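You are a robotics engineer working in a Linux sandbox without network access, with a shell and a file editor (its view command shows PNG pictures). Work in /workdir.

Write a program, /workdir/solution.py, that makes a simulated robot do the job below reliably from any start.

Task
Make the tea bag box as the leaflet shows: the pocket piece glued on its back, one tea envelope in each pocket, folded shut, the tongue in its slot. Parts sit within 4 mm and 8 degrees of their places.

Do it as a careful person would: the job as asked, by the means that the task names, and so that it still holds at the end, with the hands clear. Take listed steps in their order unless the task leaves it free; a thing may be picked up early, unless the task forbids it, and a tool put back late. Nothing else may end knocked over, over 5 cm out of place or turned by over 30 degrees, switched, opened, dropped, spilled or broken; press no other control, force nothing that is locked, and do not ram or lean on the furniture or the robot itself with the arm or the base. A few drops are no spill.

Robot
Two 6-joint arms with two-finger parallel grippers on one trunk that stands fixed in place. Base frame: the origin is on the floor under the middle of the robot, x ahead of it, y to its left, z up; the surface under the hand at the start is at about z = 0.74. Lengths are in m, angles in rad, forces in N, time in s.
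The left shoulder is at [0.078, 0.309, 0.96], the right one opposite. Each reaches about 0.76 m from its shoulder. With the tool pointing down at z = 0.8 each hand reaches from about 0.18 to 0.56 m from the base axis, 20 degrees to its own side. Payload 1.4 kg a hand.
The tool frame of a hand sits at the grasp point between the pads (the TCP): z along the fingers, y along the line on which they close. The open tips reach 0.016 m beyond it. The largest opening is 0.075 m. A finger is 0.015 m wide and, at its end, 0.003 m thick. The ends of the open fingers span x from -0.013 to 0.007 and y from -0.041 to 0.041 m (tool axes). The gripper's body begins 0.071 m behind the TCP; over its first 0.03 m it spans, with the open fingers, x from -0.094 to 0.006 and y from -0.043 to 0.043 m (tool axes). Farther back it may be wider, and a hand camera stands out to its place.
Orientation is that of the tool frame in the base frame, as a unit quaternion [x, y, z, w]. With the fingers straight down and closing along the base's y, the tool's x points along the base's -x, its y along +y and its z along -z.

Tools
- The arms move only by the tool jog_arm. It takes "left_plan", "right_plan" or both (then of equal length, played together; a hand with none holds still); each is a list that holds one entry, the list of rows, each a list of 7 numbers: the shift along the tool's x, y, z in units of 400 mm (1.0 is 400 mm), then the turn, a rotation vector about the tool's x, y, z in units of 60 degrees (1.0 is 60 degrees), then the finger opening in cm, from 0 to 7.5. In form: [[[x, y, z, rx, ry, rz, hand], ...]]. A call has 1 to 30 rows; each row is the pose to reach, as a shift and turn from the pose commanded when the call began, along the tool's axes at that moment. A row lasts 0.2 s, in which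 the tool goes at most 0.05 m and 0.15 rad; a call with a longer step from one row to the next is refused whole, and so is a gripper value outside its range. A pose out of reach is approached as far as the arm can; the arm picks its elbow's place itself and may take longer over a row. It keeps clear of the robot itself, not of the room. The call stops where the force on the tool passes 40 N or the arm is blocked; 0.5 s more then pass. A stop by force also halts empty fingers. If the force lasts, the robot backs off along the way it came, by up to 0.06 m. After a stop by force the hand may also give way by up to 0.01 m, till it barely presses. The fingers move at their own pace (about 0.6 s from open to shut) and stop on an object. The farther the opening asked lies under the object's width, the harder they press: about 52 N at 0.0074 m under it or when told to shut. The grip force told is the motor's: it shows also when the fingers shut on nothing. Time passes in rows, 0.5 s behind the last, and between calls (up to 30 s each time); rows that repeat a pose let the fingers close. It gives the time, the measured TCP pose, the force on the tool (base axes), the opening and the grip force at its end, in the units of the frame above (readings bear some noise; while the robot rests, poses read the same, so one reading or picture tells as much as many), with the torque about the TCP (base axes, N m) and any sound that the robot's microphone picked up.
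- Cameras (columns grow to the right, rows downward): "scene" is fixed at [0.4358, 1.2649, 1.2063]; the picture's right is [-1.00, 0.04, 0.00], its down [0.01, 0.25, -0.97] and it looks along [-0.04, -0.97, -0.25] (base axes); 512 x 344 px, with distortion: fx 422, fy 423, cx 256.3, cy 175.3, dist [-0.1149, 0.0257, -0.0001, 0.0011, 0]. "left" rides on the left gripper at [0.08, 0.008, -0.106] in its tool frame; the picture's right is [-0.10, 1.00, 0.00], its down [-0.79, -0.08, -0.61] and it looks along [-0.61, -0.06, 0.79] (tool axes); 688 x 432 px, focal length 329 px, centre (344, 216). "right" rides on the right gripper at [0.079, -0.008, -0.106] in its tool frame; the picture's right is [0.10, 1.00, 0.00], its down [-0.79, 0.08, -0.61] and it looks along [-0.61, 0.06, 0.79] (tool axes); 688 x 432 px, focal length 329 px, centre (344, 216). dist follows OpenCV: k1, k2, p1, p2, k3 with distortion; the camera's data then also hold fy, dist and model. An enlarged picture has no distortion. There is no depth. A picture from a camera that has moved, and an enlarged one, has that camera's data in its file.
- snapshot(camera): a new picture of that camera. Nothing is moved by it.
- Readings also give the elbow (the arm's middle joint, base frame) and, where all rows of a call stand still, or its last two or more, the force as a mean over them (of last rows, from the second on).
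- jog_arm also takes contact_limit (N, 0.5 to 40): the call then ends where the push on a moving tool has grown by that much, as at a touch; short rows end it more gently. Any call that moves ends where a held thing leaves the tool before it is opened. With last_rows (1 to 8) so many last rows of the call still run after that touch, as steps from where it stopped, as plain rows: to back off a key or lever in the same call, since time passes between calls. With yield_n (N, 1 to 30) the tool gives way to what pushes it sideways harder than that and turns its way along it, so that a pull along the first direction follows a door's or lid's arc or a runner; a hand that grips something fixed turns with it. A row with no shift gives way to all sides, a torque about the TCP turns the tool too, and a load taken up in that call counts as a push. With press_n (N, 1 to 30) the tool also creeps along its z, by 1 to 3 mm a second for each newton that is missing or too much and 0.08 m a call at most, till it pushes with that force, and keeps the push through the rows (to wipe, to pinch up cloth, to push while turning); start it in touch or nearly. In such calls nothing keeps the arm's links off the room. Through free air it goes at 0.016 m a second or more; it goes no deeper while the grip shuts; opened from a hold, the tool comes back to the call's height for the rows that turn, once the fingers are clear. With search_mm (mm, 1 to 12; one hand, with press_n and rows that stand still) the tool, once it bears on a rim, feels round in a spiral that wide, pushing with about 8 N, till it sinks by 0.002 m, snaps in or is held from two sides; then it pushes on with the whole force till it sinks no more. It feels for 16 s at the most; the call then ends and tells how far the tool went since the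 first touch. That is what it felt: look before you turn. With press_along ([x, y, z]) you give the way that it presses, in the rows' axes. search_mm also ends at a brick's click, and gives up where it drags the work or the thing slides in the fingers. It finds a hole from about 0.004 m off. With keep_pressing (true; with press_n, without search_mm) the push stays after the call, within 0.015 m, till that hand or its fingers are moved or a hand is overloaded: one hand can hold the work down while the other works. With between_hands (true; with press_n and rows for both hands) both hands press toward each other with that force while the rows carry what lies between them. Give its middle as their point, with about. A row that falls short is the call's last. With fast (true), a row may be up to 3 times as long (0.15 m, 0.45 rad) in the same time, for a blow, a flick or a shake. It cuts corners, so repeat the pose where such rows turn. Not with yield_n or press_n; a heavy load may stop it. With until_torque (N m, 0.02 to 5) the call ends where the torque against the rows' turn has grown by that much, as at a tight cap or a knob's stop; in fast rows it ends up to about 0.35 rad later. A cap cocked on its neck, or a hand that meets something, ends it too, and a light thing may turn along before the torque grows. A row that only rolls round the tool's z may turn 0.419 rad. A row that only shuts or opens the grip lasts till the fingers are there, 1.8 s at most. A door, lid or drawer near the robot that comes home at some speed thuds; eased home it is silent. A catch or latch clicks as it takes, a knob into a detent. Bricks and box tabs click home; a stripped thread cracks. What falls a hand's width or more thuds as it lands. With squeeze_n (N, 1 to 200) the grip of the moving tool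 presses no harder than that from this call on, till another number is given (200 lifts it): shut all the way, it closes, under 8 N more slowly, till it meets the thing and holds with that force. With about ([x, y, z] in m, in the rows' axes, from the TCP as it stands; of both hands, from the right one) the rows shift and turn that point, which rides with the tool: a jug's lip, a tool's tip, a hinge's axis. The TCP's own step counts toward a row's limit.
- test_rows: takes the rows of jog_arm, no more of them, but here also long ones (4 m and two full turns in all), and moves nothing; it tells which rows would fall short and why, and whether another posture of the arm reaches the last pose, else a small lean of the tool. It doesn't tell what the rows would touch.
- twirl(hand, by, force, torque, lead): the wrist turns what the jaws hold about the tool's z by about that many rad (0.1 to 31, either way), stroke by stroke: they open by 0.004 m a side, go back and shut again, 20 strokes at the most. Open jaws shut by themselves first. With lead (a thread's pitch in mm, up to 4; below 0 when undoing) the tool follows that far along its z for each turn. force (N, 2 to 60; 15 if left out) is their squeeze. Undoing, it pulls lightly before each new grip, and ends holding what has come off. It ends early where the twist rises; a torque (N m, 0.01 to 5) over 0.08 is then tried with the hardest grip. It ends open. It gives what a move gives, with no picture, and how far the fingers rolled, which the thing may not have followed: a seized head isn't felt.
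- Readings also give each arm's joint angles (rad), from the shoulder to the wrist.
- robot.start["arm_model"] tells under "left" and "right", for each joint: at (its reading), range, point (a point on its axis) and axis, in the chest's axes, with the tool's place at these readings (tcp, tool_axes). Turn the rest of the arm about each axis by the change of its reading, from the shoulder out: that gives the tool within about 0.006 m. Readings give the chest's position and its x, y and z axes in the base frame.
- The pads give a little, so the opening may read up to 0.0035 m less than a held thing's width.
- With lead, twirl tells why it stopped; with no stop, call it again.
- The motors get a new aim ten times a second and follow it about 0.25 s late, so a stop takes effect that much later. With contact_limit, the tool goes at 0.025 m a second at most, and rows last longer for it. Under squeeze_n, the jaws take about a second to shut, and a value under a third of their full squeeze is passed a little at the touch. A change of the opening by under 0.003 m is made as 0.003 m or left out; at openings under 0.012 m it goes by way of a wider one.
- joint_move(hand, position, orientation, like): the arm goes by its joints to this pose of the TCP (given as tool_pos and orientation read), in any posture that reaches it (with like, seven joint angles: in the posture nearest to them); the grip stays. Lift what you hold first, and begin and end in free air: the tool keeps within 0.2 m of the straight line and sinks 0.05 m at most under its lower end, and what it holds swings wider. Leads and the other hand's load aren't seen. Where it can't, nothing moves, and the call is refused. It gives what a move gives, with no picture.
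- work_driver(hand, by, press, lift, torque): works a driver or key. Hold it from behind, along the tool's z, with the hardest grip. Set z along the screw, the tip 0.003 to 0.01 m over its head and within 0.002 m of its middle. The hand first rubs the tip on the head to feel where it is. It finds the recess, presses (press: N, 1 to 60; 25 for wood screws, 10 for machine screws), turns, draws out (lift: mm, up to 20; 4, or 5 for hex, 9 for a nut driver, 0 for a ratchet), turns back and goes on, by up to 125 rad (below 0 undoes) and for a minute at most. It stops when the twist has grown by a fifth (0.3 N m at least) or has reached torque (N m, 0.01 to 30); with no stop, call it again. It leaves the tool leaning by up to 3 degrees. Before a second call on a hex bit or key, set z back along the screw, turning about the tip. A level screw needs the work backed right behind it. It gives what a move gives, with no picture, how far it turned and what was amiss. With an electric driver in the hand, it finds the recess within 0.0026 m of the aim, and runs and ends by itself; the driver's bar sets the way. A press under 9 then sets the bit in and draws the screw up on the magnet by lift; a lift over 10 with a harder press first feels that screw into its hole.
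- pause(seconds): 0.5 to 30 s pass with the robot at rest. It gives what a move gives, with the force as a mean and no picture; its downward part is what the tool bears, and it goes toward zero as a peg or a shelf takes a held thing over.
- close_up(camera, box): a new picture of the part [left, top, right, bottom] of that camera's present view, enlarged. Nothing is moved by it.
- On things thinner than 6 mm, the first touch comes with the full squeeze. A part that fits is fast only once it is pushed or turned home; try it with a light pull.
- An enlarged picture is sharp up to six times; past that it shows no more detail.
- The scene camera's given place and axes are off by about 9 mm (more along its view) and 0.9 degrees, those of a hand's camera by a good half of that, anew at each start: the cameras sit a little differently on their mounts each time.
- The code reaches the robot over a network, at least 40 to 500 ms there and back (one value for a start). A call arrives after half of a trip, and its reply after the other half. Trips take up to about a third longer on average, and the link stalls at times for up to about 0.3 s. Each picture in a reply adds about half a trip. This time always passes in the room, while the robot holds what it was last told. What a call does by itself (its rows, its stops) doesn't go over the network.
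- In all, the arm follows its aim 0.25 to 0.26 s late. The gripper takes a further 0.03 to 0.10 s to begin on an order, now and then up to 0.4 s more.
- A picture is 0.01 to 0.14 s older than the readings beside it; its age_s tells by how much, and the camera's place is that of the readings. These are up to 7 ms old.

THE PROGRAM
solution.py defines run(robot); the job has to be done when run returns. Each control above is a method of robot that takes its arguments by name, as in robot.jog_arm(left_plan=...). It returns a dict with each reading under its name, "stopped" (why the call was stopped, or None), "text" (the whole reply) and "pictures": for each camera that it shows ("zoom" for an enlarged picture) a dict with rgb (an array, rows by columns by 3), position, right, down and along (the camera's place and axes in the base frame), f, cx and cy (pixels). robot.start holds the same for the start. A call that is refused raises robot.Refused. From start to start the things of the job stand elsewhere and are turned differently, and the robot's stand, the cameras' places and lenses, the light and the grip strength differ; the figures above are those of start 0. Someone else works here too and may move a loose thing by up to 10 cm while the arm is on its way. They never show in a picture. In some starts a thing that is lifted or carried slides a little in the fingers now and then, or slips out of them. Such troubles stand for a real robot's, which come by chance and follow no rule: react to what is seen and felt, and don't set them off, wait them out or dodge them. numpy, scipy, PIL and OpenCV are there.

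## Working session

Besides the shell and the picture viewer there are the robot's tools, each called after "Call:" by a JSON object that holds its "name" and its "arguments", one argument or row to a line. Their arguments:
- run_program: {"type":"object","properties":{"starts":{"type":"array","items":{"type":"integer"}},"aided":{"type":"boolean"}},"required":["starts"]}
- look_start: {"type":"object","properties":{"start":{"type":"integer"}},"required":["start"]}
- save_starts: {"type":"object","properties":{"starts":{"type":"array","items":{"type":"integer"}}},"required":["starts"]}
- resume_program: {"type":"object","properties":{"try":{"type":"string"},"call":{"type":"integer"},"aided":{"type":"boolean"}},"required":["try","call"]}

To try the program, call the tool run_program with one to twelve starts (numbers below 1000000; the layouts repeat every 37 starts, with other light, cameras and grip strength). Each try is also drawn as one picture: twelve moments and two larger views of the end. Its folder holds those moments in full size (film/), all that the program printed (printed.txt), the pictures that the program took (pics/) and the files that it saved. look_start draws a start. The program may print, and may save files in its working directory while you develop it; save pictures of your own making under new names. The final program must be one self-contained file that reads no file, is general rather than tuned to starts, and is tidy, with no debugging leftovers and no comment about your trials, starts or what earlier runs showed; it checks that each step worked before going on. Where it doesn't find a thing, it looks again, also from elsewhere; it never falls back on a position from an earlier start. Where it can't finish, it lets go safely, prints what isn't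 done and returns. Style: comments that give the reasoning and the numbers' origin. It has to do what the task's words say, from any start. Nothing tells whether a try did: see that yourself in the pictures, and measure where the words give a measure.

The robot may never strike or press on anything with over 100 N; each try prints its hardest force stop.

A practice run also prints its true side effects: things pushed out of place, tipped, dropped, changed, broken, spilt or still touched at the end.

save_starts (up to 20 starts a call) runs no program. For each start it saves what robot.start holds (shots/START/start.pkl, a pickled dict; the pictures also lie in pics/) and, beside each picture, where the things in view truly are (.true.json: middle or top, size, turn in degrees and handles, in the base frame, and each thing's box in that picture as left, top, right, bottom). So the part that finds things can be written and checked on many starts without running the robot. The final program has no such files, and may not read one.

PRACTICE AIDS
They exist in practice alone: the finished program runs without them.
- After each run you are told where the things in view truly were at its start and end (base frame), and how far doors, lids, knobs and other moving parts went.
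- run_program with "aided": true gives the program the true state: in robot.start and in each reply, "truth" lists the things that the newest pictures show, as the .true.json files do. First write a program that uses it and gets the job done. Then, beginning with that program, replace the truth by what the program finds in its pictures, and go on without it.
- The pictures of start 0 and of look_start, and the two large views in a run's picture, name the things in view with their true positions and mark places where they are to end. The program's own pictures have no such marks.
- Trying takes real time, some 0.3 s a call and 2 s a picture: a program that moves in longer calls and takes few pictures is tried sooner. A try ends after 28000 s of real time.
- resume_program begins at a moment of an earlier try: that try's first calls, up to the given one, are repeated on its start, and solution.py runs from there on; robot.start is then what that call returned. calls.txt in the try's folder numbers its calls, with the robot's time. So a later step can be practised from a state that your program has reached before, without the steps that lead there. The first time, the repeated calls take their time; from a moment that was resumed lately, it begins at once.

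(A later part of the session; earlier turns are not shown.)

```bash
cd /workdir && cat src/a_geom.py src/b_shapes.py src/c_eyes.py
```

```text
import contextlib
import copy

import cv2
import numpy as np
from scipy.ndimage import gaussian_filter1d, map_coordinates
from scipy.optimize import least_squares
from scipy.spatial.transform import Rotation

MM = 0.001
X, Y, Z = np.eye(3)


def vec(*mm):
    """A vector in metres from millimetres."""
    return np.array(mm, float) * MM


def unit(v):
    return np.asarray(v, float) / np.linalg.norm(v)


def turn(v):
    """The rotation matrix of a rotation vector (Rodrigues)."""
    return cv2.Rodrigues(np.asarray(v, float))[0]


def about(axis, degrees):
    return turn(unit(axis) * np.radians(degrees))


def rotvec(R):
    return Rotation.from_matrix(R).as_rotvec()


def wrap(degrees):
    return (degrees + 180.0) % 360.0 - 180.0


def heading(v):
    return np.degrees(np.arctan2(v[1], v[0]))


class Pose:
    """A rigid placement. pose @ pose chains them, pose @ points maps points."""

    def __init__(self, p=(0, 0, 0), R=None):
        self.p = np.array(p, float)
        self.R = np.eye(3) if R is None else np.array(R, float)

    def __matmul__(self, other):
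        if isinstance(other, Pose):
            return Pose(self.R @ other.p + self.p, self.R @ other.R)
        return np.asarray(other) @ self.R.T + self.p

    def inv(self):
        return Pose(-self.R.T @ self.p, self.R.T)

    def shifted(self, d):
        return Pose(self.p + d, self.R)

    def nudged(self, x):
        """Shifted by x[:3] and turned by x[3:] about its own origin, both in the outer axes."""
        return Pose(self.p + x[:3], turn(x[3:6]) @ self.R)

    def minus(self, other):
        return np.r_[self.p - other.p, rotvec(self.R @ other.R.T)]

    @property
    def yaw(self):
        return heading(self.R[:, 0])

    def __repr__(self):
        return f"({np.round(self.p / MM, 1)} mm, {np.round(np.degrees(rotvec(self.R)), 1)} deg)"


def pointing(yaw, pitch=0.0, roll=0.0):
    """Tool axes: fingers down and the camera behind them for one who faces along yaw; pitch
    swings the fingertips forward, roll swings them to the left."""
    return about(Z, yaw) @ about(Y, -pitch) @ about(X, roll) @ np.diag([-1.0, 1.0, -1.0])


class Chain:
    """An arm's kinematics, from robot.start["arm_model"]. The third of its seven joints is fixed."""
    MOVING = [0, 1, 3, 4, 5, 6]

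    def __init__(self, start, hand):
        model = start["arm_model"][hand]
        chest = Pose(start["chest position"], np.array(start["chest axes"]).T)
        self.at = np.array(model["at"])[self.MOVING]
        self.limits = np.array(model["range"])[self.MOVING]
        self.points = chest @ np.array(model["point"])[self.MOVING]
        self.axes = np.array([unit(chest.R @ model["axis"][j]) for j in self.MOVING])
        u, _, vt = np.linalg.svd(np.array(model["tool_axes"]).T)
        self.tool = chest @ Pose(model["tcp"], u @ vt)
        # With the elbow and the wrist's yaw at a right angle and all else at zero, the upper arm
        # stands up and the hand points ahead: the link lengths for the inverse are read off there.
        tool, points, axes = self.forward([0, 0, np.pi / 2, 0, np.pi / 2, 0], True)
        self.base = points[0]
        self.signs = np.sign([axes[0, 2], axes[4, 2], axes[5, 0]])
        wrist = np.array([points[4, 0], self.base[1], points[3, 2]])
        self.wrist_in_tool = tool.inv() @ wrist
        self.shoulder = np.array([points[1, 0] - self.base[0], points[1, 2]])
        self.upper = points[2, 2] - points[1, 2]
        fore = points[3] - points[2]
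        self.fore, self.fore_bend = np.hypot(fore[0], fore[2]), np.arctan2(fore[2], fore[0])
        self.hand = wrist[0] - points[3, 0]

    def forward(self, q, with_joints=False):
        link, points, axes = Pose(), [], []
        for point, axis, angle in zip(self.points, self.axes, np.asarray(q) - self.at):
            points.append(link @ point)
            axes.append(link.R @ axis)
            R = turn(axis * angle)
            link = link @ Pose(point - R @ point, R)
        tool = link @ self.tool
        return (tool, np.array(points), np.array(axes)) if with_joints else tool

    def inverse(self, pose):
        """Joint angles (elbow up) and the least room that is left to a joint's limit or to the
        stretched arm, in rad; below zero the pose is out of reach."""
        wrist = pose @ self.wrist_in_tool - self.base
        swing = np.arctan2(wrist[1], wrist[0])
        R = turn(Z * -swing) @ pose.R
        dip, yaw = np.arctan2(-R[2, 2], R[0, 2]), np.arcsin(np.clip(R[1, 2], -1, 1))
        rest = (turn(Y * dip) @ turn(Z * yaw)).T @ R
        roll = np.arctan2(rest[2, 1], rest[1, 1])
        ahead = np.hypot(wrist[0], wrist[1]) - self.hand * np.cos(dip) - self.shoulder[0]
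        up = wrist[2] + self.base[2] + self.hand * np.sin(dip) - self.shoulder[1]
        cos = (ahead ** 2 + up ** 2 - self.upper ** 2 - self.fore ** 2) / (2 * self.upper * self.fore)
        bend = np.arccos(np.clip(cos, -1, 1))
        lean = np.arctan2(ahead, up) - np.arctan2(self.fore * np.sin(bend), self.upper + self.fore * np.cos(bend))
        elbow = bend + self.fore_bend
        q = np.array([swing * self.signs[0], lean, elbow, dip + np.pi / 2 - lean - elbow,
                      np.pi / 2 + yaw * self.signs[1], roll * self.signs[2]])
        stretch = bend - 0.25 if cos < 1 else -0.25 - (cos - 1) * 3
        return q, min(np.min(q - self.limits[:, 0]), np.min(self.limits[:, 1] - q), stretch)


# ------------------------------------------------------------------------------------------------
# The things of the job. All sizes are in mm, measured on the parts with the hand cameras.
#
# The box's frame lies on the inside of the back panel, in its middle: u (x) runs along the blank
# toward the front panel, v (y) across it, w (z) up. The pocket piece has the same frame when it is
# in its place. An envelope's frame is in its middle, with x toward the edge that goes in first.
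# ------------------------------------------------------------------------------------------------
TABLE = 0.74
CARD = 1.5
LEDGES = ((-7.5, 0.8), (-7.5, 10.1), (-1.5, 19.0))    # u where each pocket's floor begins, w of it
MOUTHS = (-7.5, -1.5, 4.7)                            # u where each pocket's roof begins
ROOFS = (9.7, 18.6, 27.4)                             # and its w
ORDER = ("green", "yellow", "purple")                 # the leaflet's steps 3 to 5, lowest pocket first


class Shape:
    """A thing as a set of flat faces; points are in metres."""

    def __init__(self, faces):
        self.points = np.concatenate(faces) * MM
        self.faces = np.split(np.arange(len(self.points)), np.cumsum([len(f) for f in faces])[:-1])
        self.edges = np.concatenate([np.c_[f, np.roll(f, -1)] for f in self.faces])


def prism(outline, low, high):
    """The faces of a plane outline drawn up from one height to another."""
    a, b = (np.c_[outline, np.full(len(outline), h)] for h in (low, high))
    return [a, b] + [np.array([a[i - 1], a[i], b[i], b[i - 1]]) for i in range(len(a))]


def oblong(u0, u1, v):
    return np.array([(u0, -v), (u1, -v), (u1, v), (u0, v)], float)


def piece_faces():
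    """A plate, two pleated side walls, the end wall and three dividers with stepped mouths."""
    faces = prism(oblong(-44.5, 44.5, 39), 0, 1.2)
    for ridge, groove in ((34.7, 31.6), (34.25, 30.85)):        # the walls' outside and inside
        pleats = [(ridge if i % 2 else groove, 1 + 4.35 * i) for i in range(9)]
        for side in (1, -1):
            for (v0, w0), (v1, w1) in zip(pleats, pleats[1:]):
                faces.append([(-29.9, side * v0, w0), (44.25, side * v0, w0), (44.25, side * v1, w1), (-29.9, side * v1, w1)])
    faces.append([(44.3, -32.8, 1), (44.3, 32.8, 1), (44.3, 32.8, 35.8), (44.3, -32.8, 35.8)])
    return faces + [np.c_[oblong(u, 44, 32), np.full(4, w)] for u, w in zip(MOUTHS, ROOFS)]


def round_faces(profile, sides=20):
    """A turned body from its (radius, height) profile."""
    ring = np.array([(np.cos(a), np.sin(a)) for a in np.arange(sides) * 2 * np.pi / sides])
    rings = [np.c_[ring * r, np.full(sides, h)] for r, h in profile]
    return [rings[0], rings[-1]] + [np.array([a[i - 1], a[i], b[i], b[i - 1]])
                                    for a, b in zip(rings, rings[1:]) for i in range(sides)]


# The blank's creases: u of each and the way (+u or -u) in which its wing runs on.
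BOTTOM, FRONT, TOP, FLAP, TONGUE = range(5)
CREASES = ((46, 1), (84, 1), (-46, -1), (-86, -1), (-116, -1))
FRONT_END, TONGUE_END, SLOT = 173.5, -125, 146
FLAT, SHUT = np.zeros(5), np.full(5, 90.0)
PANELS = (oblong(-46, 46, 40), oblong(46, 84, 40), oblong(84, FRONT_END, 40), oblong(-86, -46, 40),
          np.array([(-86, -40), (-86, 40), (-109, 40), (-116, 33), (-116, -33), (-109, -40)], float),
          np.array([(-116, -13.4), (-116, 13.4), (-121, 13.4), (-125, 9.2), (-125, -9.2), (-121, -13.4)]))


def panel_frames(angles):
    """For the back and the panel behind each crease: where a point of the flat blank goes to."""
    frames = [Pose()]
    for k, ((u, way), angle) in enumerate(zip(CREASES, angles)):
        axis, R = vec(u, 0, -CARD / 2), about(Y, -way * angle)
        frames.append(frames[0 if k in (BOTTOM, TOP) else -1] @ Pose(axis - R @ axis, R))
    return frames


class Box(Shape):
    """The blank, with or without the pocket piece; folded() gives its points at some angles."""

    def __init__(self, with_piece):
        parts = [prism(panel, -CARD, 0) for panel in PANELS] + [piece_faces() if with_piece else []]
        super().__init__(sum(parts, []))
        self.panel = np.concatenate([np.full(sum(map(len, part)), k % len(PANELS)) for k, part in enumerate(parts)])

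    def folded(self, angles):
        points = self.points.copy()
        for k, frame in enumerate(panel_frames(angles)):
            points[self.panel == k] = frame @ self.points[self.panel == k]
        return points


BLANK, BOX = Box(False), Box(True)
FACE = Shape([np.c_[panel, np.zeros(len(panel))] for panel in PANELS])     # the flat blank without its cut edges
PIECE, PLATE = Shape(piece_faces()), Shape(piece_faces()[:6])
# An envelope is 68 x 56 x 5 with rounded edges: two slabs stand for the rounding.
ENVELOPE = Shape(prism(oblong(-34, 34, 28), -1, 1) + prism(oblong(-33, 33, 27), -2.5, 2.5))
RACKED = Shape(prism(oblong(-34, 16, 28), -1, 1) + prism(oblong(-33, 16, 27), -2.5, 2.5))   # above the rack's bars
# The shut front's marks, from the slot's middle: the slot and the white oval that is printed beyond it.
SLIT = Shape([np.c_[oblong(-2, 2, 15.5), np.zeros(4)]])
OVAL = Shape([[(36.6 + 21.2 * np.cos(a), 24.2 * np.sin(a), 0) for a in np.radians(range(0, 360, 10))]])
# The flap's white print, from the middle of the tongue's crease.
PRINT = Shape([[(-27, -37, 0), (-7, -37, 0), (-3, -33, 0), (-3, 33, 0), (-7, 37, 0), (-27, 37, 0)]])
BOARD = Shape(prism(oblong(-150, 150, 60), 0, 8))
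# The bottle's frame is at its nozzle; the holder hides all under 30 mm.
HOLSTERED = Shape(round_faces([(15, 32), (15, 102), (13, 106), (9, 108)]))
BOTTLE = Shape(round_faces([(13, 30.5), (14.9, 32.5), (14.9, 102), (13, 106), (9, 108)]))
NOZZLE = Shape(round_faces([(0.8, 0), (3, 21.8), (8, 21.9), (8, 25)]))
BAND = Shape(round_faces([(14.9, 83.1), (14.9, 94)])[9:17])         # the green band's side toward -x
HOLE = Shape(round_faces([(9.3, 29.9), (9.3, 30)]))                 # the holder's, in the same frame


def finger_points(side, opening):
    """Corners of a finger in the tool's frame: a plate that thickens and widens away from its tip."""
    return np.array([(x, side * (opening / MM / 2 + y), z) for x, z, thick in
                     ((7, 16, 3), (-13, 16, 3), (7, -24, 13), (7, -56, 24), (-94, -56, 24))
                     for y in (0, thick)]) * MM


HAND_BODY = np.array([(x, y, z) for x in (-94, 7) for y in (-50, 50) for z in (-63, -101)]) * MM
TIP = vec(-3, 0, 16)            # the middle of the fingers' ends,
TOE, HEEL = vec(7, 0, 16), vec(-13, 0, 16)      # their corner on the camera's side, and the other
# The corner of each fingertip that the hand's camera sees topmost, from the finger's inner face.
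APEX = vec(5.0, 1.7, 16.0)


# ------------------------------------------------------------------------------------------------
# Seeing. Each thing is told from the table by a ratio of colours, which shadows and exposure leave
# alone, and is located by fitting its model's outline to the edges of that ratio.
# ------------------------------------------------------------------------------------------------
# A colour is log(R/G), log(B/G) and -log(G), less the table's. In the first two, card lies near
# (0.14, 0.23) and up to (0.6, 0.1) in its own shade, the envelopes near (-0.6, -0.1), (0, -0.6) and
# (0.1, 0.7), and white near (-0.3, 0.3). For each tint: weights that give 1 about halfway from the
# table, and bounds on the first two.
TINTS = {"card": ((3.7, 3.7, 0), (-0.03, -1), (2, 0.45)), "green": ((-3, 0, 0), (-2, -0.45), (0, 0.15)),
         "yellow": ((0, -3.3, 0), (-0.3, -2), (0.2, 0)), "purple": ((0, 2.4, 0), (-0.08, 0.47), (0.45, 2)),
         "white": ((-2.7, 2.7, 0), (-2, 0.1), (-0.1, 1)), "pale": ((-1.2, 5.5, 0), (-2, 0.1), (0, 1)),
         "dark": ((0, 0, 1.1), (-2, -2), (2, 2))}
TINTS["face"] = TINTS["card"]       # but its edges are sought where it darkens: the card's cut edges are nearly black


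class View:
    """A hand camera's picture with the joint readings and the finger opening that go with it. An enlarged
    picture takes the table's colour from the whole one."""

    def __init__(self, arm, picture, whole=None):
        self.arm, self.q, self.opening = arm, arm.q, arm.width
        self.rgb = np.asarray(picture["rgb"])
        # Pixel centres are whole numbers here; the camera's data count from the picture's corner.
        self.f, self.centre = picture["f"], np.array([picture["cx"], picture["cy"]]) - 0.5
        self.hidden, self.zoom = np.zeros(self.rgb.shape[:2], np.uint8), self.f / whole.f if whole else 1
        for part in (finger_points(1, self.opening), finger_points(-1, self.opening), HAND_BODY):
            self.hide(part, arm.mount(), 2)
        smooth = cv2.GaussianBlur(self.rgb.astype(np.float32), (0, 0), 0.7) + 8
        logs = np.log(np.dstack([smooth[..., ::2], np.ones_like(self.hidden)]) / smooth[..., 1:2])
        # The table is what lies near (0.28, -0.34).
        wood = logs[(np.abs(logs[..., :2] - (0.32, -0.36)) < (0.12, 0.15)).all(2) & (self.hidden == 0)]
        self.wood = whole.wood if whole else np.median(wood, 0) if len(wood) > 5000 else np.float32((0.28, -0.34, -4.8))
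        self.colours = logs - self.wood
        # The same differences without the logarithm: where two colours blur, these mix evenly.
        self.linear = (np.exp(self.colours) - 1) * smooth[..., 1:2]
        self.colours *= 1 + np.clip(smooth[..., 1:2] - 125, 0, 60) / 100        # bright parts are paler

    @property
    def camera(self):
        return self.arm.camera(self.q)

    def hide(self, points, camera=None, margin=0):
        """Leave out what lies behind the convex body with these corners, and a margin (px) round it."""
        camera = camera or self.camera
        points = points[(camera.inv() @ points)[:, 2] > 0.005]
        if len(points) > 2:
            corners = np.clip(self.pixels(points, camera), -20000, 20000).astype(np.int32)
            cv2.fillConvexPoly(self.hidden, cv2.convexHull(corners), 1)
            cv2.polylines(self.hidden, [cv2.convexHull(corners)], True, 1, round(2 * margin * self.zoom) + 1)

    def pixels(self, points, camera=None):
        d = (camera or self.camera).inv() @ points
        return self.centre + self.f * d[..., :2] / np.maximum(d[..., 2:], 0.002)

    def rays(self, pixels):
        d = (np.asarray(pixels, float) - self.centre) / self.f
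        return np.concatenate([d, np.ones_like(d[..., :1])], -1) @ self.camera.R.T

    def on_level(self, pixels, z):
        """Where the lines of sight through these pixels meet a height."""
        rays, eye = self.rays(pixels), self.camera.p
        return eye + rays * (z - eye[2]) / np.minimum(rays[..., 2:], -0.02)

    def tint(self, colour):
        return self.colours @ np.float32(TINTS[colour][0])

    def mask(self, colour):
        _, low, high = TINTS[colour]
        within = ((self.colours[..., :2] > low) & (self.colours[..., :2] < high)).all(2)
        within &= (self.rgb.max(2) > 25) | (colour == "dark")
        return ((self.tint(colour) > 1) & within & (self.hidden == 0)).astype(np.uint8)

    def shown(self, points, camera=None):
        """The share of these points that the picture shows, or would show from another place."""
        return np.mean(sample(self.hidden, self.pixels(points, camera), 1) == 0)

    def silhouette(self, shape, points, camera=None, scale=1.0):
        corners = (np.clip(self.pixels(points, camera), -20000, 20000) + 0.5) * scale - 0.5
        corners = np.round(corners * 16).astype(np.int32)
        image = np.zeros([round(n * scale) for n in self.hidden.shape], np.uint8)
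        for face in shape.faces:
            cv2.fillConvexPoly(image, corners[face], 1, cv2.LINE_8, 4)
        return image

    def without(self, shape, points, camera=None):
        """The same view with a thing left out, and 2 px round it."""
        view, margin = copy.copy(self), np.ones((round(4 * self.zoom) + 3,) * 2, np.uint8)
        view.hidden = self.hidden | cv2.dilate(self.silhouette(shape, points, camera), margin)
        return view

    def outline(self, shape, points, camera):
        """Samples of the model's outline, every 3 px: the edges' ends, the share of the way between
        them, the pixels and the outward normals."""
        ends = shape.edges[np.all((camera.inv() @ points)[shape.edges, 2] > 0.02, axis=1)]
        a, b = self.pixels(points, camera)[ends].transpose(1, 0, 2)
        length = np.linalg.norm(b - a, axis=1)
        counts = np.clip(np.round(length / 3), 0, 300).astype(int)
        which = np.repeat(np.arange(len(ends)), counts)
        share = (np.arange(len(which)) - np.repeat(np.cumsum(counts) - counts, counts) + 0.5) / counts[which]
        ends, normals = ends[which], (b - a)[which, ::-1] * (1, -1) / length[which, None]
        pixels = self.pixels(along(points, ends, share), camera)
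        keep = sample(self.hidden, pixels, 1) == 0
        ends, share, pixels, normals = ends[keep], share[keep], pixels[keep], normals[keep]
        # Drawn three times as large, the silhouette tells to half a pixel which edges bound it.
        drawn = self.silhouette(shape, points, camera, 3.0)
        left, right = (sample(drawn, (pixels + s * normals + 0.5) * 3 - 0.5, 1) for s in (0.5, -0.5))
        keep = np.nonzero(left != right)[0]
        keep = keep[np.unique(np.round(pixels[keep] / 2.5), axis=0, return_index=True)[1]]
        return ends[keep], share[keep], pixels[keep], normals[keep] * np.where(left[keep] > 0, -1, 1)[:, None]

    def edges(self, colour, pixels, normals, reach):
        """How far along each normal the colour falls off most steeply; nan where it doesn't."""
        steps = np.arange(-reach - 4, reach + 4.1, 0.5)
        line, rows = pixels[:, None] + steps[:, None] * normals[:, None], np.arange(len(pixels))
        linear = self.linear @ np.float32(TINTS[colour][0]) * np.exp(self.wood[2])
        fall, even = (-2 * gaussian_filter1d(map_coordinates(image, [line[..., 1], line[..., 0]], order=1, mode="nearest"),
                                             1.6, axis=1, order=1)
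                      for image in (linear if colour == "face" else np.minimum(self.tint(colour), 2.2), linear))
        fall[cv2.dilate(sample(self.hidden, line, 1), np.ones((1, 7), np.uint8)) > 0] = 0
        best = 8 + np.argmax((fall * (1 - 0.5 * (steps / (reach + 3)) ** 2))[:, 8:-8], axis=1)
        found = (fall[rows, best] > 0.15) & (fall[rows, best - 1] > 0) & (fall[rows, best + 1] > 0)
        # In the ratios a dark thing seems a pixel smaller all round; the linear colours put that right.
        best += np.argmax(even[rows[:, None], best[:, None] + np.arange(-3, 4)], axis=1) - 3
        a, b, c = (even[rows, best + k] for k in (-1, 0, 1))
        return np.where(found, steps[best] + np.clip(0.25 * (a - c) / np.minimum(a - 2 * b + c, -1e-9), -0.5, 0.5), np.nan)


def fingertips(views):
    """The pixels of the two fingers' apexes (left one first) in pictures taken with one opening. They
    are the topmost points of what is dark in nearly all of them, within 22 px of their given place."""
    red = np.percentile([view.rgb[..., 0] for view in views], 70, axis=0).astype(np.float32)
    red, tips = cv2.GaussianBlur(cv2.resize(red, None, fx=4, fy=4, interpolation=cv2.INTER_CUBIC), (0, 0), 2), []
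    for side in (-1, 1):
        guess = views[0].pixels(apex(side, views[0].opening), views[0].arm.given_mount)
        x0, y0 = np.round(4 * (guess - (34, 40))).astype(int)
        patch = red[y0:y0 + 4 * 86, x0:x0 + 4 * 68]
        dark, light = np.percentile(patch, 2), np.median(patch[:40])
        _, labels, stats, _ = cv2.connectedComponentsWithStats((patch < (dark + light) / 2).astype(np.uint8))
        rooted = [k for k in np.unique(labels[-1]) if k]
        if light < 1.5 * dark or not rooted:
            raise Trouble("the fingertips are not to be made out")
        rows, columns = np.nonzero(labels == max(rooted, key=lambda k: stats[k, cv2.CC_STAT_AREA]))
        top, middle = rows.min(), columns[rows < rows.min() + 6].mean()
        tips.append((np.array([x0 + middle, y0 + top - 0.5]) + 0.5) / 4 - 0.5)
    return np.array(tips)


def apex(side, opening):
    return APEX * (1, side, 1) + Y * side * opening / 2


def along(points, ends, share):
    return points[ends[:, 0]] * (1 - share[:, None]) + points[ends[:, 1]] * share[:, None]


def sample(image, pixels, outside):
    """The image at the nearest pixels."""
    x, y = np.round(pixels).astype(int).T
    inside = (x >= 0) & (y >= 0) & (x < image.shape[1]) & (y < image.shape[0])
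    values = np.where(inside, image[np.clip(y, 0, image.shape[0] - 1), np.clip(x, 0, image.shape[1] - 1)], outside)
    return np.ascontiguousarray(values.T.astype(image.dtype))


def fit(sights, spread, reaches, extra=None, x=None):
    """Fit parameters x (zero at first, with these standard deviations) to outlines in pictures.
    sights lists (view, shape, colour, place), where place(x) gives the shape's points and the
    camera. Edges are sought within each reach (px) in turn. extra(x) may add more residuals.
    Returns x and, for each sight, the share of its outline that has an edge within 1.5 px."""
    spread = np.asarray(spread, float)
    x = np.zeros(len(spread)) if x is None else x
    for reach in reaches:
        matches, totals = [], []
        for view, shape, colour, place in sights:
            ends, share, pixels, normals = view.outline(shape, *place(x))
            offset = view.edges(colour, pixels, normals, reach) if len(ends) else np.zeros(0)
            ok = np.isfinite(offset)
            matches.append((ends[ok], share[ok], pixels[ok] + normals[ok] * offset[ok, None], normals[ok]))
            totals.append(len(ends))

        def misses(x):
            result = []
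            for (view, _, _, place), (ends, share, found, normals) in zip(sights, matches):
                points, camera = place(x)
                result.append(np.sum((view.pixels(along(points, ends, share), camera) - found) * normals, 1))
            return result

        def residuals(x):
            return np.concatenate(misses(x) + [x / spread] + ([extra(x)] if extra else []))

        count, r = sum(len(m[0]) for m in matches), residuals(x)
        slopes = np.array([(residuals(x + step) - r) * 100 for step in np.diag(spread / 100)]).T
        # Least squares on the linear model, reweighted so that stray edges lose their say.
        change, weights = np.zeros(len(x)), np.ones(len(r))
        for scale in np.geomspace(reach, max(0.5, reach / 8), 6):
            weights[:count] = 1 / np.sqrt(1 + ((r + slopes @ change)[:count] / scale) ** 2) / max(1, reach / 4)
            change = np.linalg.lstsq(slopes * weights[:, None], -r * weights, rcond=None)[0]
        x = x + change * spread
    return x, np.array([np.sum(np.abs(m) < 1.5) / max(total, 25) for m, total in zip(misses(x), totals)])


FINE, ROUGH = (5, 3, 2), (18, 12, 8, 5, 3, 2)
# What is left open for a thing on the table: the arm's own error in height and tilt is small.
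ON_TABLE = (0.02, 0.02, 0.0008, 0.005, 0.005, 0.3)
UNMOVED = (0.002, 0.002, 0.0015, 0.005, 0.005, 0.03)
ROUGHLY_ON_TABLE = (0.03, 0.03, 0.004, 0.02, 0.02, 0.3)


def locate(views, shape, colour, pose, spread=ON_TABLE, reaches=ROUGH, points=None):
    """The pose of a rigid thing near the given one, and the share of its outline that fits."""
    points = shape.points if points is None else points
    sights = [(v, shape, colour, lambda x, camera=v.camera: (pose.nudged(x) @ points, camera)) for v in views]
    x, shares = fit(sights, spread, reaches)
    return pose.nudged(x), shares.max()


def locate_box(views, pose, angles, spread, slack, reaches=ROUGH):
    """The same for the box, with the angles of its creases, which may be off by about slack (degrees).
    The share is that of the last view."""
    sights = [(v, BOX, "card", lambda x, camera=v.camera: (pose.nudged(x) @ BOX.folded(angles + x[6:]), camera)) for v in views]
    x, shares = fit(sights, np.r_[spread, slack * np.ones(5)], reaches)
    return pose.nudged(x), angles + x[6:], shares[-1]


def locate_held(view, marks, held):
    """The same for a thing in the view's own hand, in the tool's frame; marks lists (shape, its points,
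    colour). Between the pads it can slide along x and z and turn about y: such changes are tried."""
    camera, best = view.arm.mount(), (0.0, held)
    for dx, dz, dr in [(0, 0, 0), (0, 0.012, 0), (0.012, 0, 0), (-0.012, 0, 0), (0, 0, 0.3), (0, 0, -0.3), (0, 0, 0.6), (0, 0, -0.6)]:
        start = Pose(TIP + (dx, 0, dz), turn(Y * dr)) @ Pose(-TIP) @ held
        sights = [(view, shape, colour, lambda x, points=points: (Pose().nudged(x) @ start @ points, camera))
                  for shape, points, colour in marks]
        x, shares = fit(sights, (0.005, 0.001, 0.005, 0.01, 0.1, 0.01), ROUGH)
        pose, score = Pose().nudged(x) @ start, shares.mean()
        if marks[0][0] is ENVELOPE:         # its label's edge can pass for its own: its colour must not run on
            drawn = cv2.dilate(view.silhouette(ENVELOPE, pose @ ENVELOPE.points, camera), np.ones((5, 5), np.uint8)) > 0
            labels = cv2.connectedComponents(view.mask(marks[0][2]))[1]
            blob = np.isin(labels, labels[drawn]) & (labels > 0)
            score -= 2 * np.sum(blob & ~drawn) / max(blob.sum(), 1)
        best = max(best, (score - 0.05 * (best[0] > 0), pose), key=lambda entry: entry[0])
        if best[0] > 0.75:
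            break
    return best[1], best[0]


def unmoved(before, view, region):
    """Whether the fine shading inside a region matches best at the same height in both pictures."""
    logs = [np.log(v.rgb[..., 0].astype(np.float32) + 8) for v in (before, view)]
    a, b = (np.tanh(10 * (cv2.GaussianBlur(g, (0, 0), 1) - cv2.GaussianBlur(g, (0, 0), 3))) for g in logs)
    region = cv2.erode(region & (1 - view.hidden), np.ones((7, 7), np.uint8)) > 0
    match = [np.corrcoef(a[region], np.roll(b, k, 0)[region])[0, 1] for k in range(-8, 9)]
    note("  unmoved", np.argmax(match) - 8, max(match))  # DEV
    return abs(np.argmax(match) - 8) <= 1 and max(match) > 0.5


def search(view, shape, points, mask, stances, turns, allowed):
    """Candidates [(overlap, pose)], best first, for a thing that may be at any allowed place, in one
    of the stances (poses at the right height) and turned in any way. Each blob of the mask is
    compared with the model's silhouette, in a picture of a quarter the size."""
    camera, scale = view.camera, 0.25
    mask, hidden = (cv2.resize(m.astype(np.float32), None, fx=scale, fy=scale, interpolation=cv2.INTER_AREA) > 0.3
                    for m in (mask, view.hidden))
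    count, labels = cv2.connectedComponents(cv2.morphologyEx(mask.astype(np.uint8), cv2.MORPH_CLOSE, np.ones((3, 3), np.uint8)))
    middle, found = (points.min(0) + points.max(0)) / 2, []

    def centre_of(region, z):
        rows, columns = np.nonzero(region)
        return view.on_level((np.array([columns.mean(), rows.mean()]) + 0.5) / scale - 0.5, z)

    for k in range(1, count):
        blob = np.zeros(mask.shape, np.uint8)       # filled, since labels and glue make holes in it
        cv2.fillConvexPoly(blob, cv2.convexHull(cv2.findNonZero((labels == k).astype(np.uint8))), 1)
        blob = (blob > 0) & ~hidden
        for stance in stances if blob.sum() > 15 else []:
            z = (stance @ middle)[2]
            target = centre_of(blob, z)
            for angle in turns if allowed(target) else []:
                pose = Pose(R=about(Z, angle)) @ stance
                pose = pose.shifted(target - pose @ middle)
                for last in [False] * 4 + [True]:
                    drawn = (view.silhouette(shape, pose @ points, camera, scale) > 0) & ~hidden
                    if not drawn.any():
                        break
                    if last:
                        found.append((np.sum(drawn & (mask | blob)) / np.sum(drawn | blob), pose))
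                    else:
                        pose = pose.shifted(target - centre_of(drawn, z))
    return sorted(found, key=lambda entry: -entry[0])
```

```bash
cd /workdir && cat src/d_arm.py src/e_room.py devkit.py m30.py
```

```text
# ------------------------------------------------------------------------------------------------
# The arms. The readings come from the motors, so the true pose is modelled: an offset in each joint,
# a shift and tilt of the arm's foot, a shift and turn of the camera on its mount, a shift of the hand.
# Bench.calibrate finds these numbers; all poses outside this class are true poses.
# ------------------------------------------------------------------------------------------------
class Trouble(Exception):
    """A step has not worked, or cannot be done as things stand."""


ERROR_SPREAD = np.r_[0.01, [0.04] * 5, [0.008] * 3, [0.015] * 2, [0.005] * 3, [0.008] * 3, 0.0015, 0.0015, 0.004]
# The joints give under the hand's weight, by so many rad for each metre of its lever (measured).
GIVE = np.array([0, 0.017, 0.014, 0.08, 0.09, 0])
FRICTION = 2.5      # N; in free air the upward force reads up to so much, from the joints' friction
# Balls (x, y, z, radius in mm, tool frame) that cover the hand's body, its motor and its camera.
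HAND_BALLS = np.array([(x, y, -82, 27) for x in (-70, -44, -16) for y in (-26, 26)]
                      + [(-44, 0, z, 36) for z in (-115, -145, -175)]
                      + [(80, 0, -106, 25), (50, 0, -116, 14), (20, 0, -124, 14)]) * MM

FINGER_BALLS = np.array([(x, 0.8 * r, z, r) for x, z, r in (
    (-3, 11, 4), (-3, -5, 8), (-22, -8, 8), (-5, -30, 12), (-42, -30, 12), (-5, -50, 14), (-75, -52, 14))]) * MM


class Arm:
    clicks = 0      # how many have been heard

    def __init__(self, robot, hand):
        self.robot, self.hand, self.chain = robot, hand, Chain(robot.start, hand)
        self.error = np.zeros(len(ERROR_SPREAD))
        self.note(robot.start)
        picture = robot.start["pictures"][hand]
        axes = Rotation.from_matrix(np.transpose([picture["right"], picture["down"], picture["along"]])).as_matrix()
        self.given_mount = self.chain.forward(self.q).inv() @ Pose(picture["position"], axes)
        self.command = self.q           # the joint angles of the pose last commanded
        self.trim = np.zeros(6)         # what has to be commanded on top to arrive, in the joints
        self.goal = self.pose
        self.opening = 7.5 if self.width > 0.07 else 100 * self.width       # as commanded, cm
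        self.load = np.zeros((0, 3))    # points of the held thing, in the tool's frame

    def note(self, reply):
        read = Pose(reply[self.hand + "_tool_pos"], Rotation.from_quat(reply[self.hand + "_orientation"]).as_matrix())
        self.q = self.chain.inverse(read)[0]
        self.width, self.squeeze = reply[self.hand + "_width"], reply[self.hand + "_gripper_force"]
        self.force = np.array(reply[self.hand + "_force"])

    def offsets(self, q, error):
        """True minus read joint angles."""
        tool, points, axes = self.chain.forward(q, True)
        lever = tool @ vec(-35, 0, -95) - points
        return error[:6] + GIVE * (lever[:, 0] * axes[:, 1] - lever[:, 1] * axes[:, 0])

    def foot(self, error):
        R = turn(np.r_[error[9:11], 0])
        return Pose(self.chain.base - R @ self.chain.base + error[6:9], R)

    def tool(self, q, error=None):
        error = self.error if error is None else error
        return self.foot(error) @ self.chain.forward(q + self.offsets(q, error)) @ Pose(error[17:])

    def mount(self, error=None):
        return self.given_mount.nudged((self.error if error is None else error)[11:17])

    def camera(self, q, error=None):
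        return self.tool(q, error) @ self.mount(error)

    @property
    def pose(self):
        return self.tool(self.q)

    @property
    def gripping(self):
        return self.squeeze > 1.5 and self.width > 0.002

    def joints_for(self, pose):
        """The readings at which the tool truly has this pose."""
        q, room = self.chain.inverse(self.foot(self.error).inv() @ pose @ Pose(-self.error[17:]))
        if room < -0.1 or self.room(pose) < -0.01:
            raise Trouble(f"the {self.hand} hand cannot reach {pose}")
        return q - self.offsets(q, self.error)

    def room(self, pose):
        """How far (rad) the pose is from the end of the arm's range, whichever way it is read."""
        q, room = self.chain.inverse(self.foot(self.error).inv() @ pose @ Pose(-self.error[17:]))
        q = q - self.error[:6]
        return min(room, np.min(q - self.chain.limits[:, 0]), np.min(self.chain.limits[:, 1] - q))

    def balls(self, q, opening=None):
        """Balls (x, y, z, radius) at these joint angles: those of the hand's body and the forearm,
        and those of the fingers and their load."""
        tool, points, _ = self.chain.forward(q + self.error[:6], True)
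        tool, points = self.foot(self.error) @ tool @ Pose(self.error[17:]), self.foot(self.error) @ points
        half = (self.width if opening is None else opening) / 2
        fingers = np.r_[FINGER_BALLS + (0, half, 0, 0), (FINGER_BALLS + (0, half, 0, 0)) * (1, -1, 1, 1),
                        np.c_[self.load, np.zeros(len(self.load))]]
        links = [(*points[4], 0.042), (*points[3], 0.045)] + [
            (*(points[3] + (points[2] - points[3]) * s), 0.036) for s in (0.25, 0.5, 0.75, 1)]
        return np.r_[np.c_[tool @ HAND_BALLS[:, :3], HAND_BALLS[:, 3]], links], np.c_[tool @ fingers[:, :3], fingers[:, 3]]

    def bulk(self):
        return np.concatenate(self.balls(self.q))

    def play(self, path, **options):
        """Command these joint angles, one a row. False if the call was stopped or fell short."""
        for first in range(0, len(path), 30):
            origin, part = self.chain.forward(self.command).inv(), path[first:first + 30]
            steps = [origin @ self.chain.forward(q) for q in part]
            rows = [[*map(float, step.p / 0.4), *map(float, rotvec(step.R) / np.radians(60)), float(self.opening)]
                    for step in steps]
            reply = self.robot.jog_arm(**{self.hand + "_plan": [rows]}, **options)
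            self.note(reply)
            self.clicks += "heard: click" in reply["text"]
            if reply["stopped"] or "out of reach" in reply["text"]:
                self.command, self.goal = self.q, self.pose
                return False
            self.command = part[-1]
        return True

    def through(self, joints, step=0.03, **options):
        """Pass through these joint readings, in rows of at most step and 0.12 rad (the limit is 0.15)."""
        path, low, high = [self.command], self.chain.limits[:, 0] + 0.005, self.chain.limits[:, 1] - 0.005
        for q in joints:
            a, b = path[-1], np.clip(q + self.trim, low, high)
            poses = [self.chain.forward(a + (b - a) * s) for s in np.linspace(0, 1, 6)]
            moves = np.array([n.minus(p) for p, n in zip(poses, poses[1:])]) * 5
            rows = int(max(np.linalg.norm(moves[:, :3], axis=1).max() / step,
                           np.linalg.norm(moves[:, 3:], axis=1).max() / 0.12)) + 1
            path += [a + (b - a) * (i + 1) / rows for i in range(rows)]
        self.goal = self.tool(joints[-1])
        return self.play(path[1:], **options)

    def go(self, *poses, step=0.02, **options):
        """Straight lines from the last goal through these poses. False if the call was stopped."""
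        joints, at = [], self.goal
        for pose in poses:
            d = pose.minus(at)
            count = int(max(np.linalg.norm(d[:3]) / step, np.linalg.norm(d[3:]) / 0.1) * 1.05) + 1
            joints += [self.joints_for(at.nudged(d * (i + 1) / count)) for i in range(count)]
            at = pose
        done = self.through(joints, step * 1.5, **options)
        if done:
            self.goal = poses[-1]
        return done

    def settle(self, within=0.0005, tries=5):
        """The joints' friction leaves the tool off its goal: add what is missing to the command."""
        goal = self.goal
        for _ in range(tries):
            miss = goal.minus(self.pose)
            if np.linalg.norm(miss[:3]) < within and np.linalg.norm(miss[3:]) < within * 20:
                break
            self.trim = np.clip(self.trim + 0.8 * (self.joints_for(goal) - self.q), -0.025, 0.025)
            if not self.go(goal):
                break

    def alight(self, pose):
        """Come down to a pose from 10 mm above it, with every joint on the move. The friction then leaves the
        tool off by much the same each time, so that a few repeats bring it to within some tenths of a mm."""
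        q = self.joints_for(pose)
        above = self.joints_for(pose.shifted(Z * 0.01)) - q
        above = np.where(above > -0.003, np.maximum(above, 0.015), np.minimum(above, -0.015))
        self.play([q + self.trim + above * s for s in (0.5, 1, 1, 0.75, 0.5, 0.25, 0, 0)])
        self.rest()
        self.goal, self.trim = pose, np.clip(self.trim + 0.4 * (q - self.q), -0.025, 0.025)

    def creep(self, *poses, step=0.006):
        """Along straight lines in short calls, each of which makes up for the lag of the one before."""
        for pose in poses:
            start, d = self.goal, pose.minus(self.goal)
            count = int(max(np.linalg.norm(d[:3]) / step, np.linalg.norm(d[3:]) / (10 * step))) + 1
            for i in range(count):
                self.trim = np.clip(self.trim + 0.5 * (self.joints_for(self.goal) - self.q), -0.03, 0.03)
                if not self.go(start.nudged(d * (i + 1) / count), step=step / 2):
                    raise Trouble(f"the {self.hand} hand was stopped")

    def press(self, force, reach):
        """Step down until the tool pushes with this force; False if nothing is met within reach.
        The push lasts until the next move."""
        start = self.pose.p[2]
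        while self.force[2] < force + FRICTION and start - self.pose.p[2] < reach and start - self.goal.p[2] < reach + 0.02:
            self.go(self.goal.shifted(Z * -0.0015))
        self.goal = Pose((*self.goal.p[:2], self.pose.p[2]), self.goal.R)
        return self.force[2] >= force + FRICTION

    def fingers(self, cm, **options):
        """Set the opening and wait until the fingers have stopped."""
        self.opening = cm
        for _ in range(8):
            before = self.width
            self.play([self.command] * 2, **options)
            if abs(self.width - before) < 0.0003 if self.squeeze > 1.5 else abs(self.width - cm / 100) < 0.0012:
                break

    def rest(self):
        """The arm creeps on for a second or so after a move: wait until it stands."""
        for _ in range(6):
            before = self.q
            self.note(self.robot.pause(seconds=0.5))
            if np.abs(self.q - before).max() < 0.002:
                break

    def look(self):
        """A picture; it is older than its readings, so the arm has to be at rest."""
        self.rest()
        return View(self, self.robot.snapshot(camera=self.hand)["pictures"][self.hand])


# ------------------------------------------------------------------------------------------------
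# The room. The robot does not keep clear of it by itself, so each thing is kept as a block.
# ------------------------------------------------------------------------------------------------
def block(pose, points):
    """The block round some points of a frame: (pose of its middle, half sizes)."""
    low, high = np.min(points, 0), np.max(points, 0)
    return pose @ Pose((low + high) / 2), (high - low) / 2


def first_good(options, ease, what):
    """The first option with an ease of 1, or else the best."""
    best = (0.15, None)
    for option in options:
        best = max(best, (ease(option), option), key=lambda entry: entry[0])
        if best[0] >= 1:
            break
    note("  ease", what, best[0])  # DEV
    if best[1] is None:
        raise Trouble(f"no room to {what}")
    return best[1]


BERTH = vec(0, 0, 0, 18)        # the robot lets its arms come no nearer to each other than about that much


class Room:
    def __init__(self, arms):
        self.arms = arms
        # The plate that the arms stand on, as the cameras show it.
        self.blocks = {"plate": block(Pose(), [(-0.3, -0.45, 0.7), (0.16, 0.45, 0.87)])}

    def gap(self, balls, without=(), beside=None):
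        """The least distance from these balls to the table, the blocks and another set of balls."""
        gaps = [] if "table" in without else [balls[:, 2] - TABLE - balls[:, 3]]
        for name, (pose, half) in self.blocks.items():
            if name not in without:
                out = np.abs(pose.inv() @ balls[:, :3]) - half
                gaps.append(np.linalg.norm(np.maximum(out, 0), axis=1) + np.minimum(out.max(1), 0) - balls[:, 3])
        if beside is not None:
            apart = np.linalg.norm(balls[:, None, :3] - beside[:, :3], axis=2) - beside[:, 3]
            gaps.append(apart.min(1) - balls[:, 3])
        return np.min(gaps)

    def other(self, arm):
        return self.arms["left" if arm.hand == "right" else "right"]

    def ease(self, arm, poses, near=(), opening=None, beside=None):
        """How comfortably the arm takes all these poses: 1 stands for 0.1 rad left in every joint
        and 15 mm round the hand, and below 0 a pose is out of reach or touches something. The
        fingers and their load may come close to the things named in near. If the box is among them, it is
        left out altogether, so that places to which it is yet to be taken can be rated."""
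        least = np.inf
        for pose in poses:
            least = min(least, arm.room(pose) / 0.1)
            if least <= 0:
                return least
        for pose in poses:
            body, fingers = arm.balls(arm.joints_for(pose), opening)
            least = min(least, self.gap(body, {"box"} & set(near), beside) / 0.015, self.gap(fingers, near, beside) / 0.015)
            if least <= 0:
                break
        return least

    def travel(self, arm, pose, step=0.035):
        """Take the arm by its joints to a pose; it rises at either end as far as it must to keep clear."""
        other = self.other(arm)
        beside, ends = other.bulk() + BERTH, (arm.joints_for(arm.goal), arm.joints_for(pose))
        opening = max(arm.width, arm.opening / 100)

        def gap(q):
            return self.gap(np.concatenate(arm.balls(q, opening)), beside=beside)

        def raised(q, height):
            """Straight up, and as far back toward the arm's base as its reach asks for."""
            at = arm.tool(q)
            for back in (0, 0.03, 0.06, 0.1, 0.15, 0.2):
                above = at.shifted(Z * height + unit((arm.chain.base - at.p) * (1, 1, 0)) * back)
                if arm.room(above) > 0.02:
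                    return [arm.joints_for(above)]
            return [np.clip(q - np.array([0, 3, 0, 0, 0, 0]) * height, *arm.chain.limits.T)]

        wanted, best = min(0.02, gap(ends[0]) - 0.002, gap(ends[1]) - 0.002), (-np.inf, None)
        heights = (0, 0.03, 0.07, 0.12, 0.18)
        for up, down in sorted(((a, b) for a in heights for b in heights), key=sum):
            way = [ends[0], *(raised(ends[0], up) if up else []), *(raised(ends[1], down) if down else []), ends[1]]
            path = [a + (b - a) * s for a, b in zip(way, way[1:])
                    for s in np.linspace(0, 1, int(np.abs(b - a).max() / 0.06) + 3)]
            # Away from the ends a full 20 mm is asked for, since things may not be quite where they seem.
            tips = np.array([arm.chain.forward(q).p for q in path])
            away = np.minimum(*(np.linalg.norm(tips - tips[k], axis=1) for k in (0, -1)))
            spare = min(gap(q) - min(0.02, wanted + max(0, d - 0.02) / 4) for q, d in zip(path, away))
            best = max(best, (spare, way), key=lambda entry: entry[0])
            if spare >= 0:
                break
        if best[0] < -0.012:
            raise Trouble(f"no clear way for the {arm.hand} hand")
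        arm.trim = np.zeros(6)
        if not arm.through(best[1][1:], step):
            raise Trouble(f"the {arm.hand} hand was stopped on its way")
        arm.goal = pose

# ---------------- DEV HARNESS ----------------
import pickle,base64,zlib,traceback,sys,time
np.set_printoptions(precision=2,suppress=True,linewidth=200)
_out=open('out.txt','w'); _R=[None]
def note(*a):
    r=_R[0]; print('#%d t%.0f'%(r.n,r.t),*[(' '.join(str(x).split()) if isinstance(x,np.ndarray) else round(float(x),4) if isinstance(x,(float,np.floating)) else x) for x in a],file=_out,flush=True)
class Log:
    def __init__(s,robot,n=0):
        s.r=robot; s.start=robot.start; s.Refused=robot.Refused; s.log=[]; s.n=n; s.t=robot.start.get('time',0); s.truth=robot.start.get('truth'); s.pics=0
    def __getattr__(s,name):
        def f(**kw):
            s.n+=1; r=getattr(s.r,name)(**kw); s.t=r.get('time',s.t)
            if r.get('truth'): s.truth=r['truth']
            ex=[l for l in r['text'].split('\n') if not l.startswith(('time','left','right','chest','taken','stops so far')) and 'times; it has' not in l or 'out of reach' in l]
            if ex: note('   !!',ex)
            s.log.append((s.n,name,kw,{k:v for k,v in r.items() if k not in('pictures','text')})); return r
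        return f
def things():
    T=_R[0].truth or []; return T['things'] if isinstance(T,dict) else T
def tr(*names):
    return ' '.join(t['name'].split()[-1]+'='+(str(t['now']) if 'now' in t else '%s/%s/%s'%(np.array(t['centre'])*1000,t.get('yaw'),t.get('tilt'))) for t in things() if any(t['name'].endswith(n) for n in names))
HING=('box','bottom','front','top','flap','tongue')
def enc(o):
    if isinstance(o,Pose): return ('POSE',o.p,o.R)
    if isinstance(o,dict): return {k:enc(v) for k,v in o.items()}
    if isinstance(o,(list,tuple)): return type(o)(enc(v) for v in o)
    return o
def dec(o):
    if isinstance(o,tuple) and len(o)==3 and isinstance(o[0],str) and o[0]=='POSE': return Pose(o[1],o[2])
    if isinstance(o,dict): return {k:dec(v) for k,v in o.items()}
    if isinstance(o,(list,tuple)): return type(o)(dec(v) for v in o)
    return o
def armstate(a): return enc({k:v for k,v in vars(a).items() if k not in('robot','chain')})
def ck(job,tag):
    st=dict(n=_R[0].n,t=_R[0].t,model=job.model_,arms={h:armstate(a) for h,a in job.arms.items()},blocks=enc(job.room.blocks),
            job=enc({k:v for k,v in vars(job).items() if k not in('robot','arms','left','right','room','model_','pictured')}))
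    pickle.dump(st,open(f'ck_{tag}.pkl','wb')); note('== checkpoint',tag)
def restore(cls,robot,st):
    job=cls.__new__(cls); job.robot=robot; job.arms={}; job.model_=st['model']
    for h in('left','right'):
        a=job.arms[h]=Arm.__new__(Arm); a.robot=robot; a.chain=Chain(st['model'],h); vars(a).update(dec(st['arms'][h]))
    job.left,job.right=job.arms['left'],job.arms['right']; job.room=Room(job.arms); job.room.blocks=dec(st['blocks']); vars(job).update(dec(st['job'])); job.pictured={}; return job
_views=[]
_vinit=View.__init__
def _vi(s,arm,picture,whole=None):
    _vinit(s,arm,picture,whole); _views.append(dict(n=_R[0].n,zoom=whole is not None,hand=arm.hand,arm=armstate(arm),pos=list(picture['position']),truth=_R[0].truth))
if 'OFFLINE' not in globals(): View.__init__=_vi
def scene(tag,p,w=70):
    robot=_R[0]; c=JOB[0].model_['scene']; d=np.array(p)-c['position']; z=d@c['along']; W,H=c['size']
    u=c['cx']+c['f']*(d@c['right'])/z; v=c['cy']+c['f']*(d@c['down'])/z; hh=w*H/W
    u=np.clip(u,w,W-w); v=np.clip(v,hh,H-hh)
    robot.close_up(camera='scene',box=[int(u-w),int(v-hh),int(u+w),int(v+hh)]); note(tag,tr(*HING))
JOB=[None]
def run(robot):
    cls=globals().get('Job',Bench)
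    if CHECKPOINT:
        st=pickle.loads(zlib.decompress(base64.b64decode(CHECKPOINT))); robot=_R[0]=Log(robot,st['n']); robot.t=st['t']; job=restore(cls,robot,st)
    else:
        robot=_R[0]=Log(robot); job=cls(robot); c=robot.start['pictures']['scene']
        job.model_={k:robot.start[k] for k in('arm_model','chest position','chest axes')}
        job.model_['scene']={**{k:v for k,v in c.items() if k!='rgb'},'size':c['rgb'].shape[1::-1]}
    JOB[0]=job
    try: main(job)
    except Exception: note('CRASH',traceback.format_exc())
    finally: note('end cpu',time.process_time()); pickle.dump({'model':job.model_,'log':robot.log,'views':_views},open('log.pkl','wb'))
def topview(job,arm=None):
    arm=arm or job.left; box=job.where['box']; c=box@vec(-82,0,0); ahead=heading(c-arm.chain.base)
    poses=[facing(c,pointing(ahead+y,p),d) for d in(.2,.23) for p in(-20,-10,0,10,20) for y in(0,20,-20,40,-40,60,-60,80,-80)]
    poses=sorted(poses,key=lambda p:np.linalg.norm((box.inv()@(p@arm.mount()).p-vec(-100,0,200))*(1,.6,.5)))
    job.room.travel(arm,first_good(poses,lambda p:job.room.ease(arm,[p]),'topview')); view=job.look(arm)
    z=job.enlarge(view, box@(np.array([(u,v,0) for u in(-127,-40) for v in(-42,42)])*MM))
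    b,s=locate([view],BOX,'card',box,(.003,.003,.003,.02,.02,.02)); z.hide(b@PIECE.points,None,3); b,s=locate([z],BLANK,'card',b,(.003,.003,.003,.02,.02,.02),(12,8,5,3,2)); o=[]
    for vs in (range(-35,-25),range(25,35)):
        us=np.arange(-48,-41,.05); px=z.pixels(b@(np.array([[(u,y,1.2) for u in us] for y in vs]).reshape(-1,3)*MM))
        g=gaussian_filter1d(map_coordinates(z.rgb[...,0].astype(float),[px[:,1],px[:,0]],order=1).reshape(len(vs),-1).mean(0),2,order=1); o+=[us[np.argmax(g)]+44.5,g.max()]
    note('PIECE OFFSET',round(s,2),'cam',b.inv()@view.camera.p/MM,'u',(o[0]+o[2])/2,'yaw',np.degrees((o[0]-o[2])/60),np.array(o[1::2]))
def edge(job,down=0):
    arm=job.left; view=job.look(arm); job.gauge_blank(view); b=job.where['box']; P=arm.pose@job.held['piece'][1]; o=[]
    h=1.2+(0 if down else (b.inv()@P@vec(-44.5,0,0))[2]/MM)
    z=job.enlarge(view,b@np.array([vec(-44.5,-39,h),vec(-44.5,39,h)]))
    for vs in (range(-35,-25),range(25,35)):
        us=np.arange(-48,-41,.05); px=z.pixels(b@(np.array([[(u,y,h) for u in us] for y in vs]).reshape(-1,3)*MM))
        g=gaussian_filter1d(map_coordinates(z.rgb[...,0].astype(float),[px[:,1],px[:,0]],order=1).reshape(len(vs),-1).mean(0),2,order=1); o+=[us[np.argmax(g)]+44.5,g.max()]
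    return np.array(o[::2])
def strip(job,down=0):
    arm=job.left; view=job.look(arm); job.gauge_blank(view); b=job.where['box']; P=arm.pose@job.held['piece'][1]; o=[]
    h=35.6+(0 if down else (b.inv()@P@vec(44.5,0,0))[2]/MM)
    z=job.enlarge(view,b@np.array([vec(44.5,-39,h),vec(44.5,39,h),vec(44.5,0,h-36)]))
    for vs in (range(-30,-20),range(20,30)):
        us=np.arange(38,51,.05); px=z.pixels(b@(np.array([[(u,y,h) for u in us] for y in vs]).reshape(-1,3)*MM))
        g=gaussian_filter1d(map_coordinates(z.rgb[...,0].astype(float),[px[:,1],px[:,0]],order=1).reshape(len(vs),-1).mean(0),2,order=1); o+=[us[np.argmin(g)]-44.5]
    return np.array(o)
def main(job):
    if not CHECKPOINT:
        job.survey(); job.lay_piece(); ck(job,'s2')
    arm=job.left
    for trial in range(3):
        job.take(arm,'piece',job.placing_grips(job.where['box']))
        aside=first_good([arm.goal.shifted(Z*h) for h in (0.06,0.04,0.02)],lambda p:job.room.ease(arm,[p]),'raise'); arm.go(aside,step=0.01)
        job.gauge_piece()
        job.hover('piece','box',lambda:job.where['box'],((0.02,0.004),))
        job.post_watch()
        for k in range(3):
            arm.alight(job.tool_for('piece',job.where['box'].shifted(Z*0.007)))
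            if k:
                view=job.look(arm); job.gauge_blank(view)
                P=job.where['box'].inv()@arm.pose@job.held['piece'][1]; Q=job.gauge_across(P)
                note('RES hover left',P,'right',Q.p/MM,'camera end',(job.where['box'].inv()@arm.camera(arm.q).p)[0]/MM)
        arm.fingers(7.5)
        F=Pose((*Q.p[:2],0),about(Z,Q.yaw)); F=job.gauge_across(F); note('RES dropped',F.p/MM,tr('box','piece'))
        job.let_go('piece',job.where['box']@Pose((*F.p[:2],0),F.R),0.04); job.park(arm)
        F=job.gauge_across(F); note('RES free',F.p/MM)
        job.park(job.right); topview(job)
        # take it off again
        grip=job.placing_grips(job.where['box'])[0]; P=job.where['box']@Pose((*F.p[:2],0),F.R)
        job.room.travel(arm,P@grip@back(.05)); arm.creep(P@grip,step=.011); job.where['piece']=P; job.close_on(arm,'piece'); arm.go(arm.goal.shifted(Z*.03),step=.009)
        job.take=lambda *a:None
```

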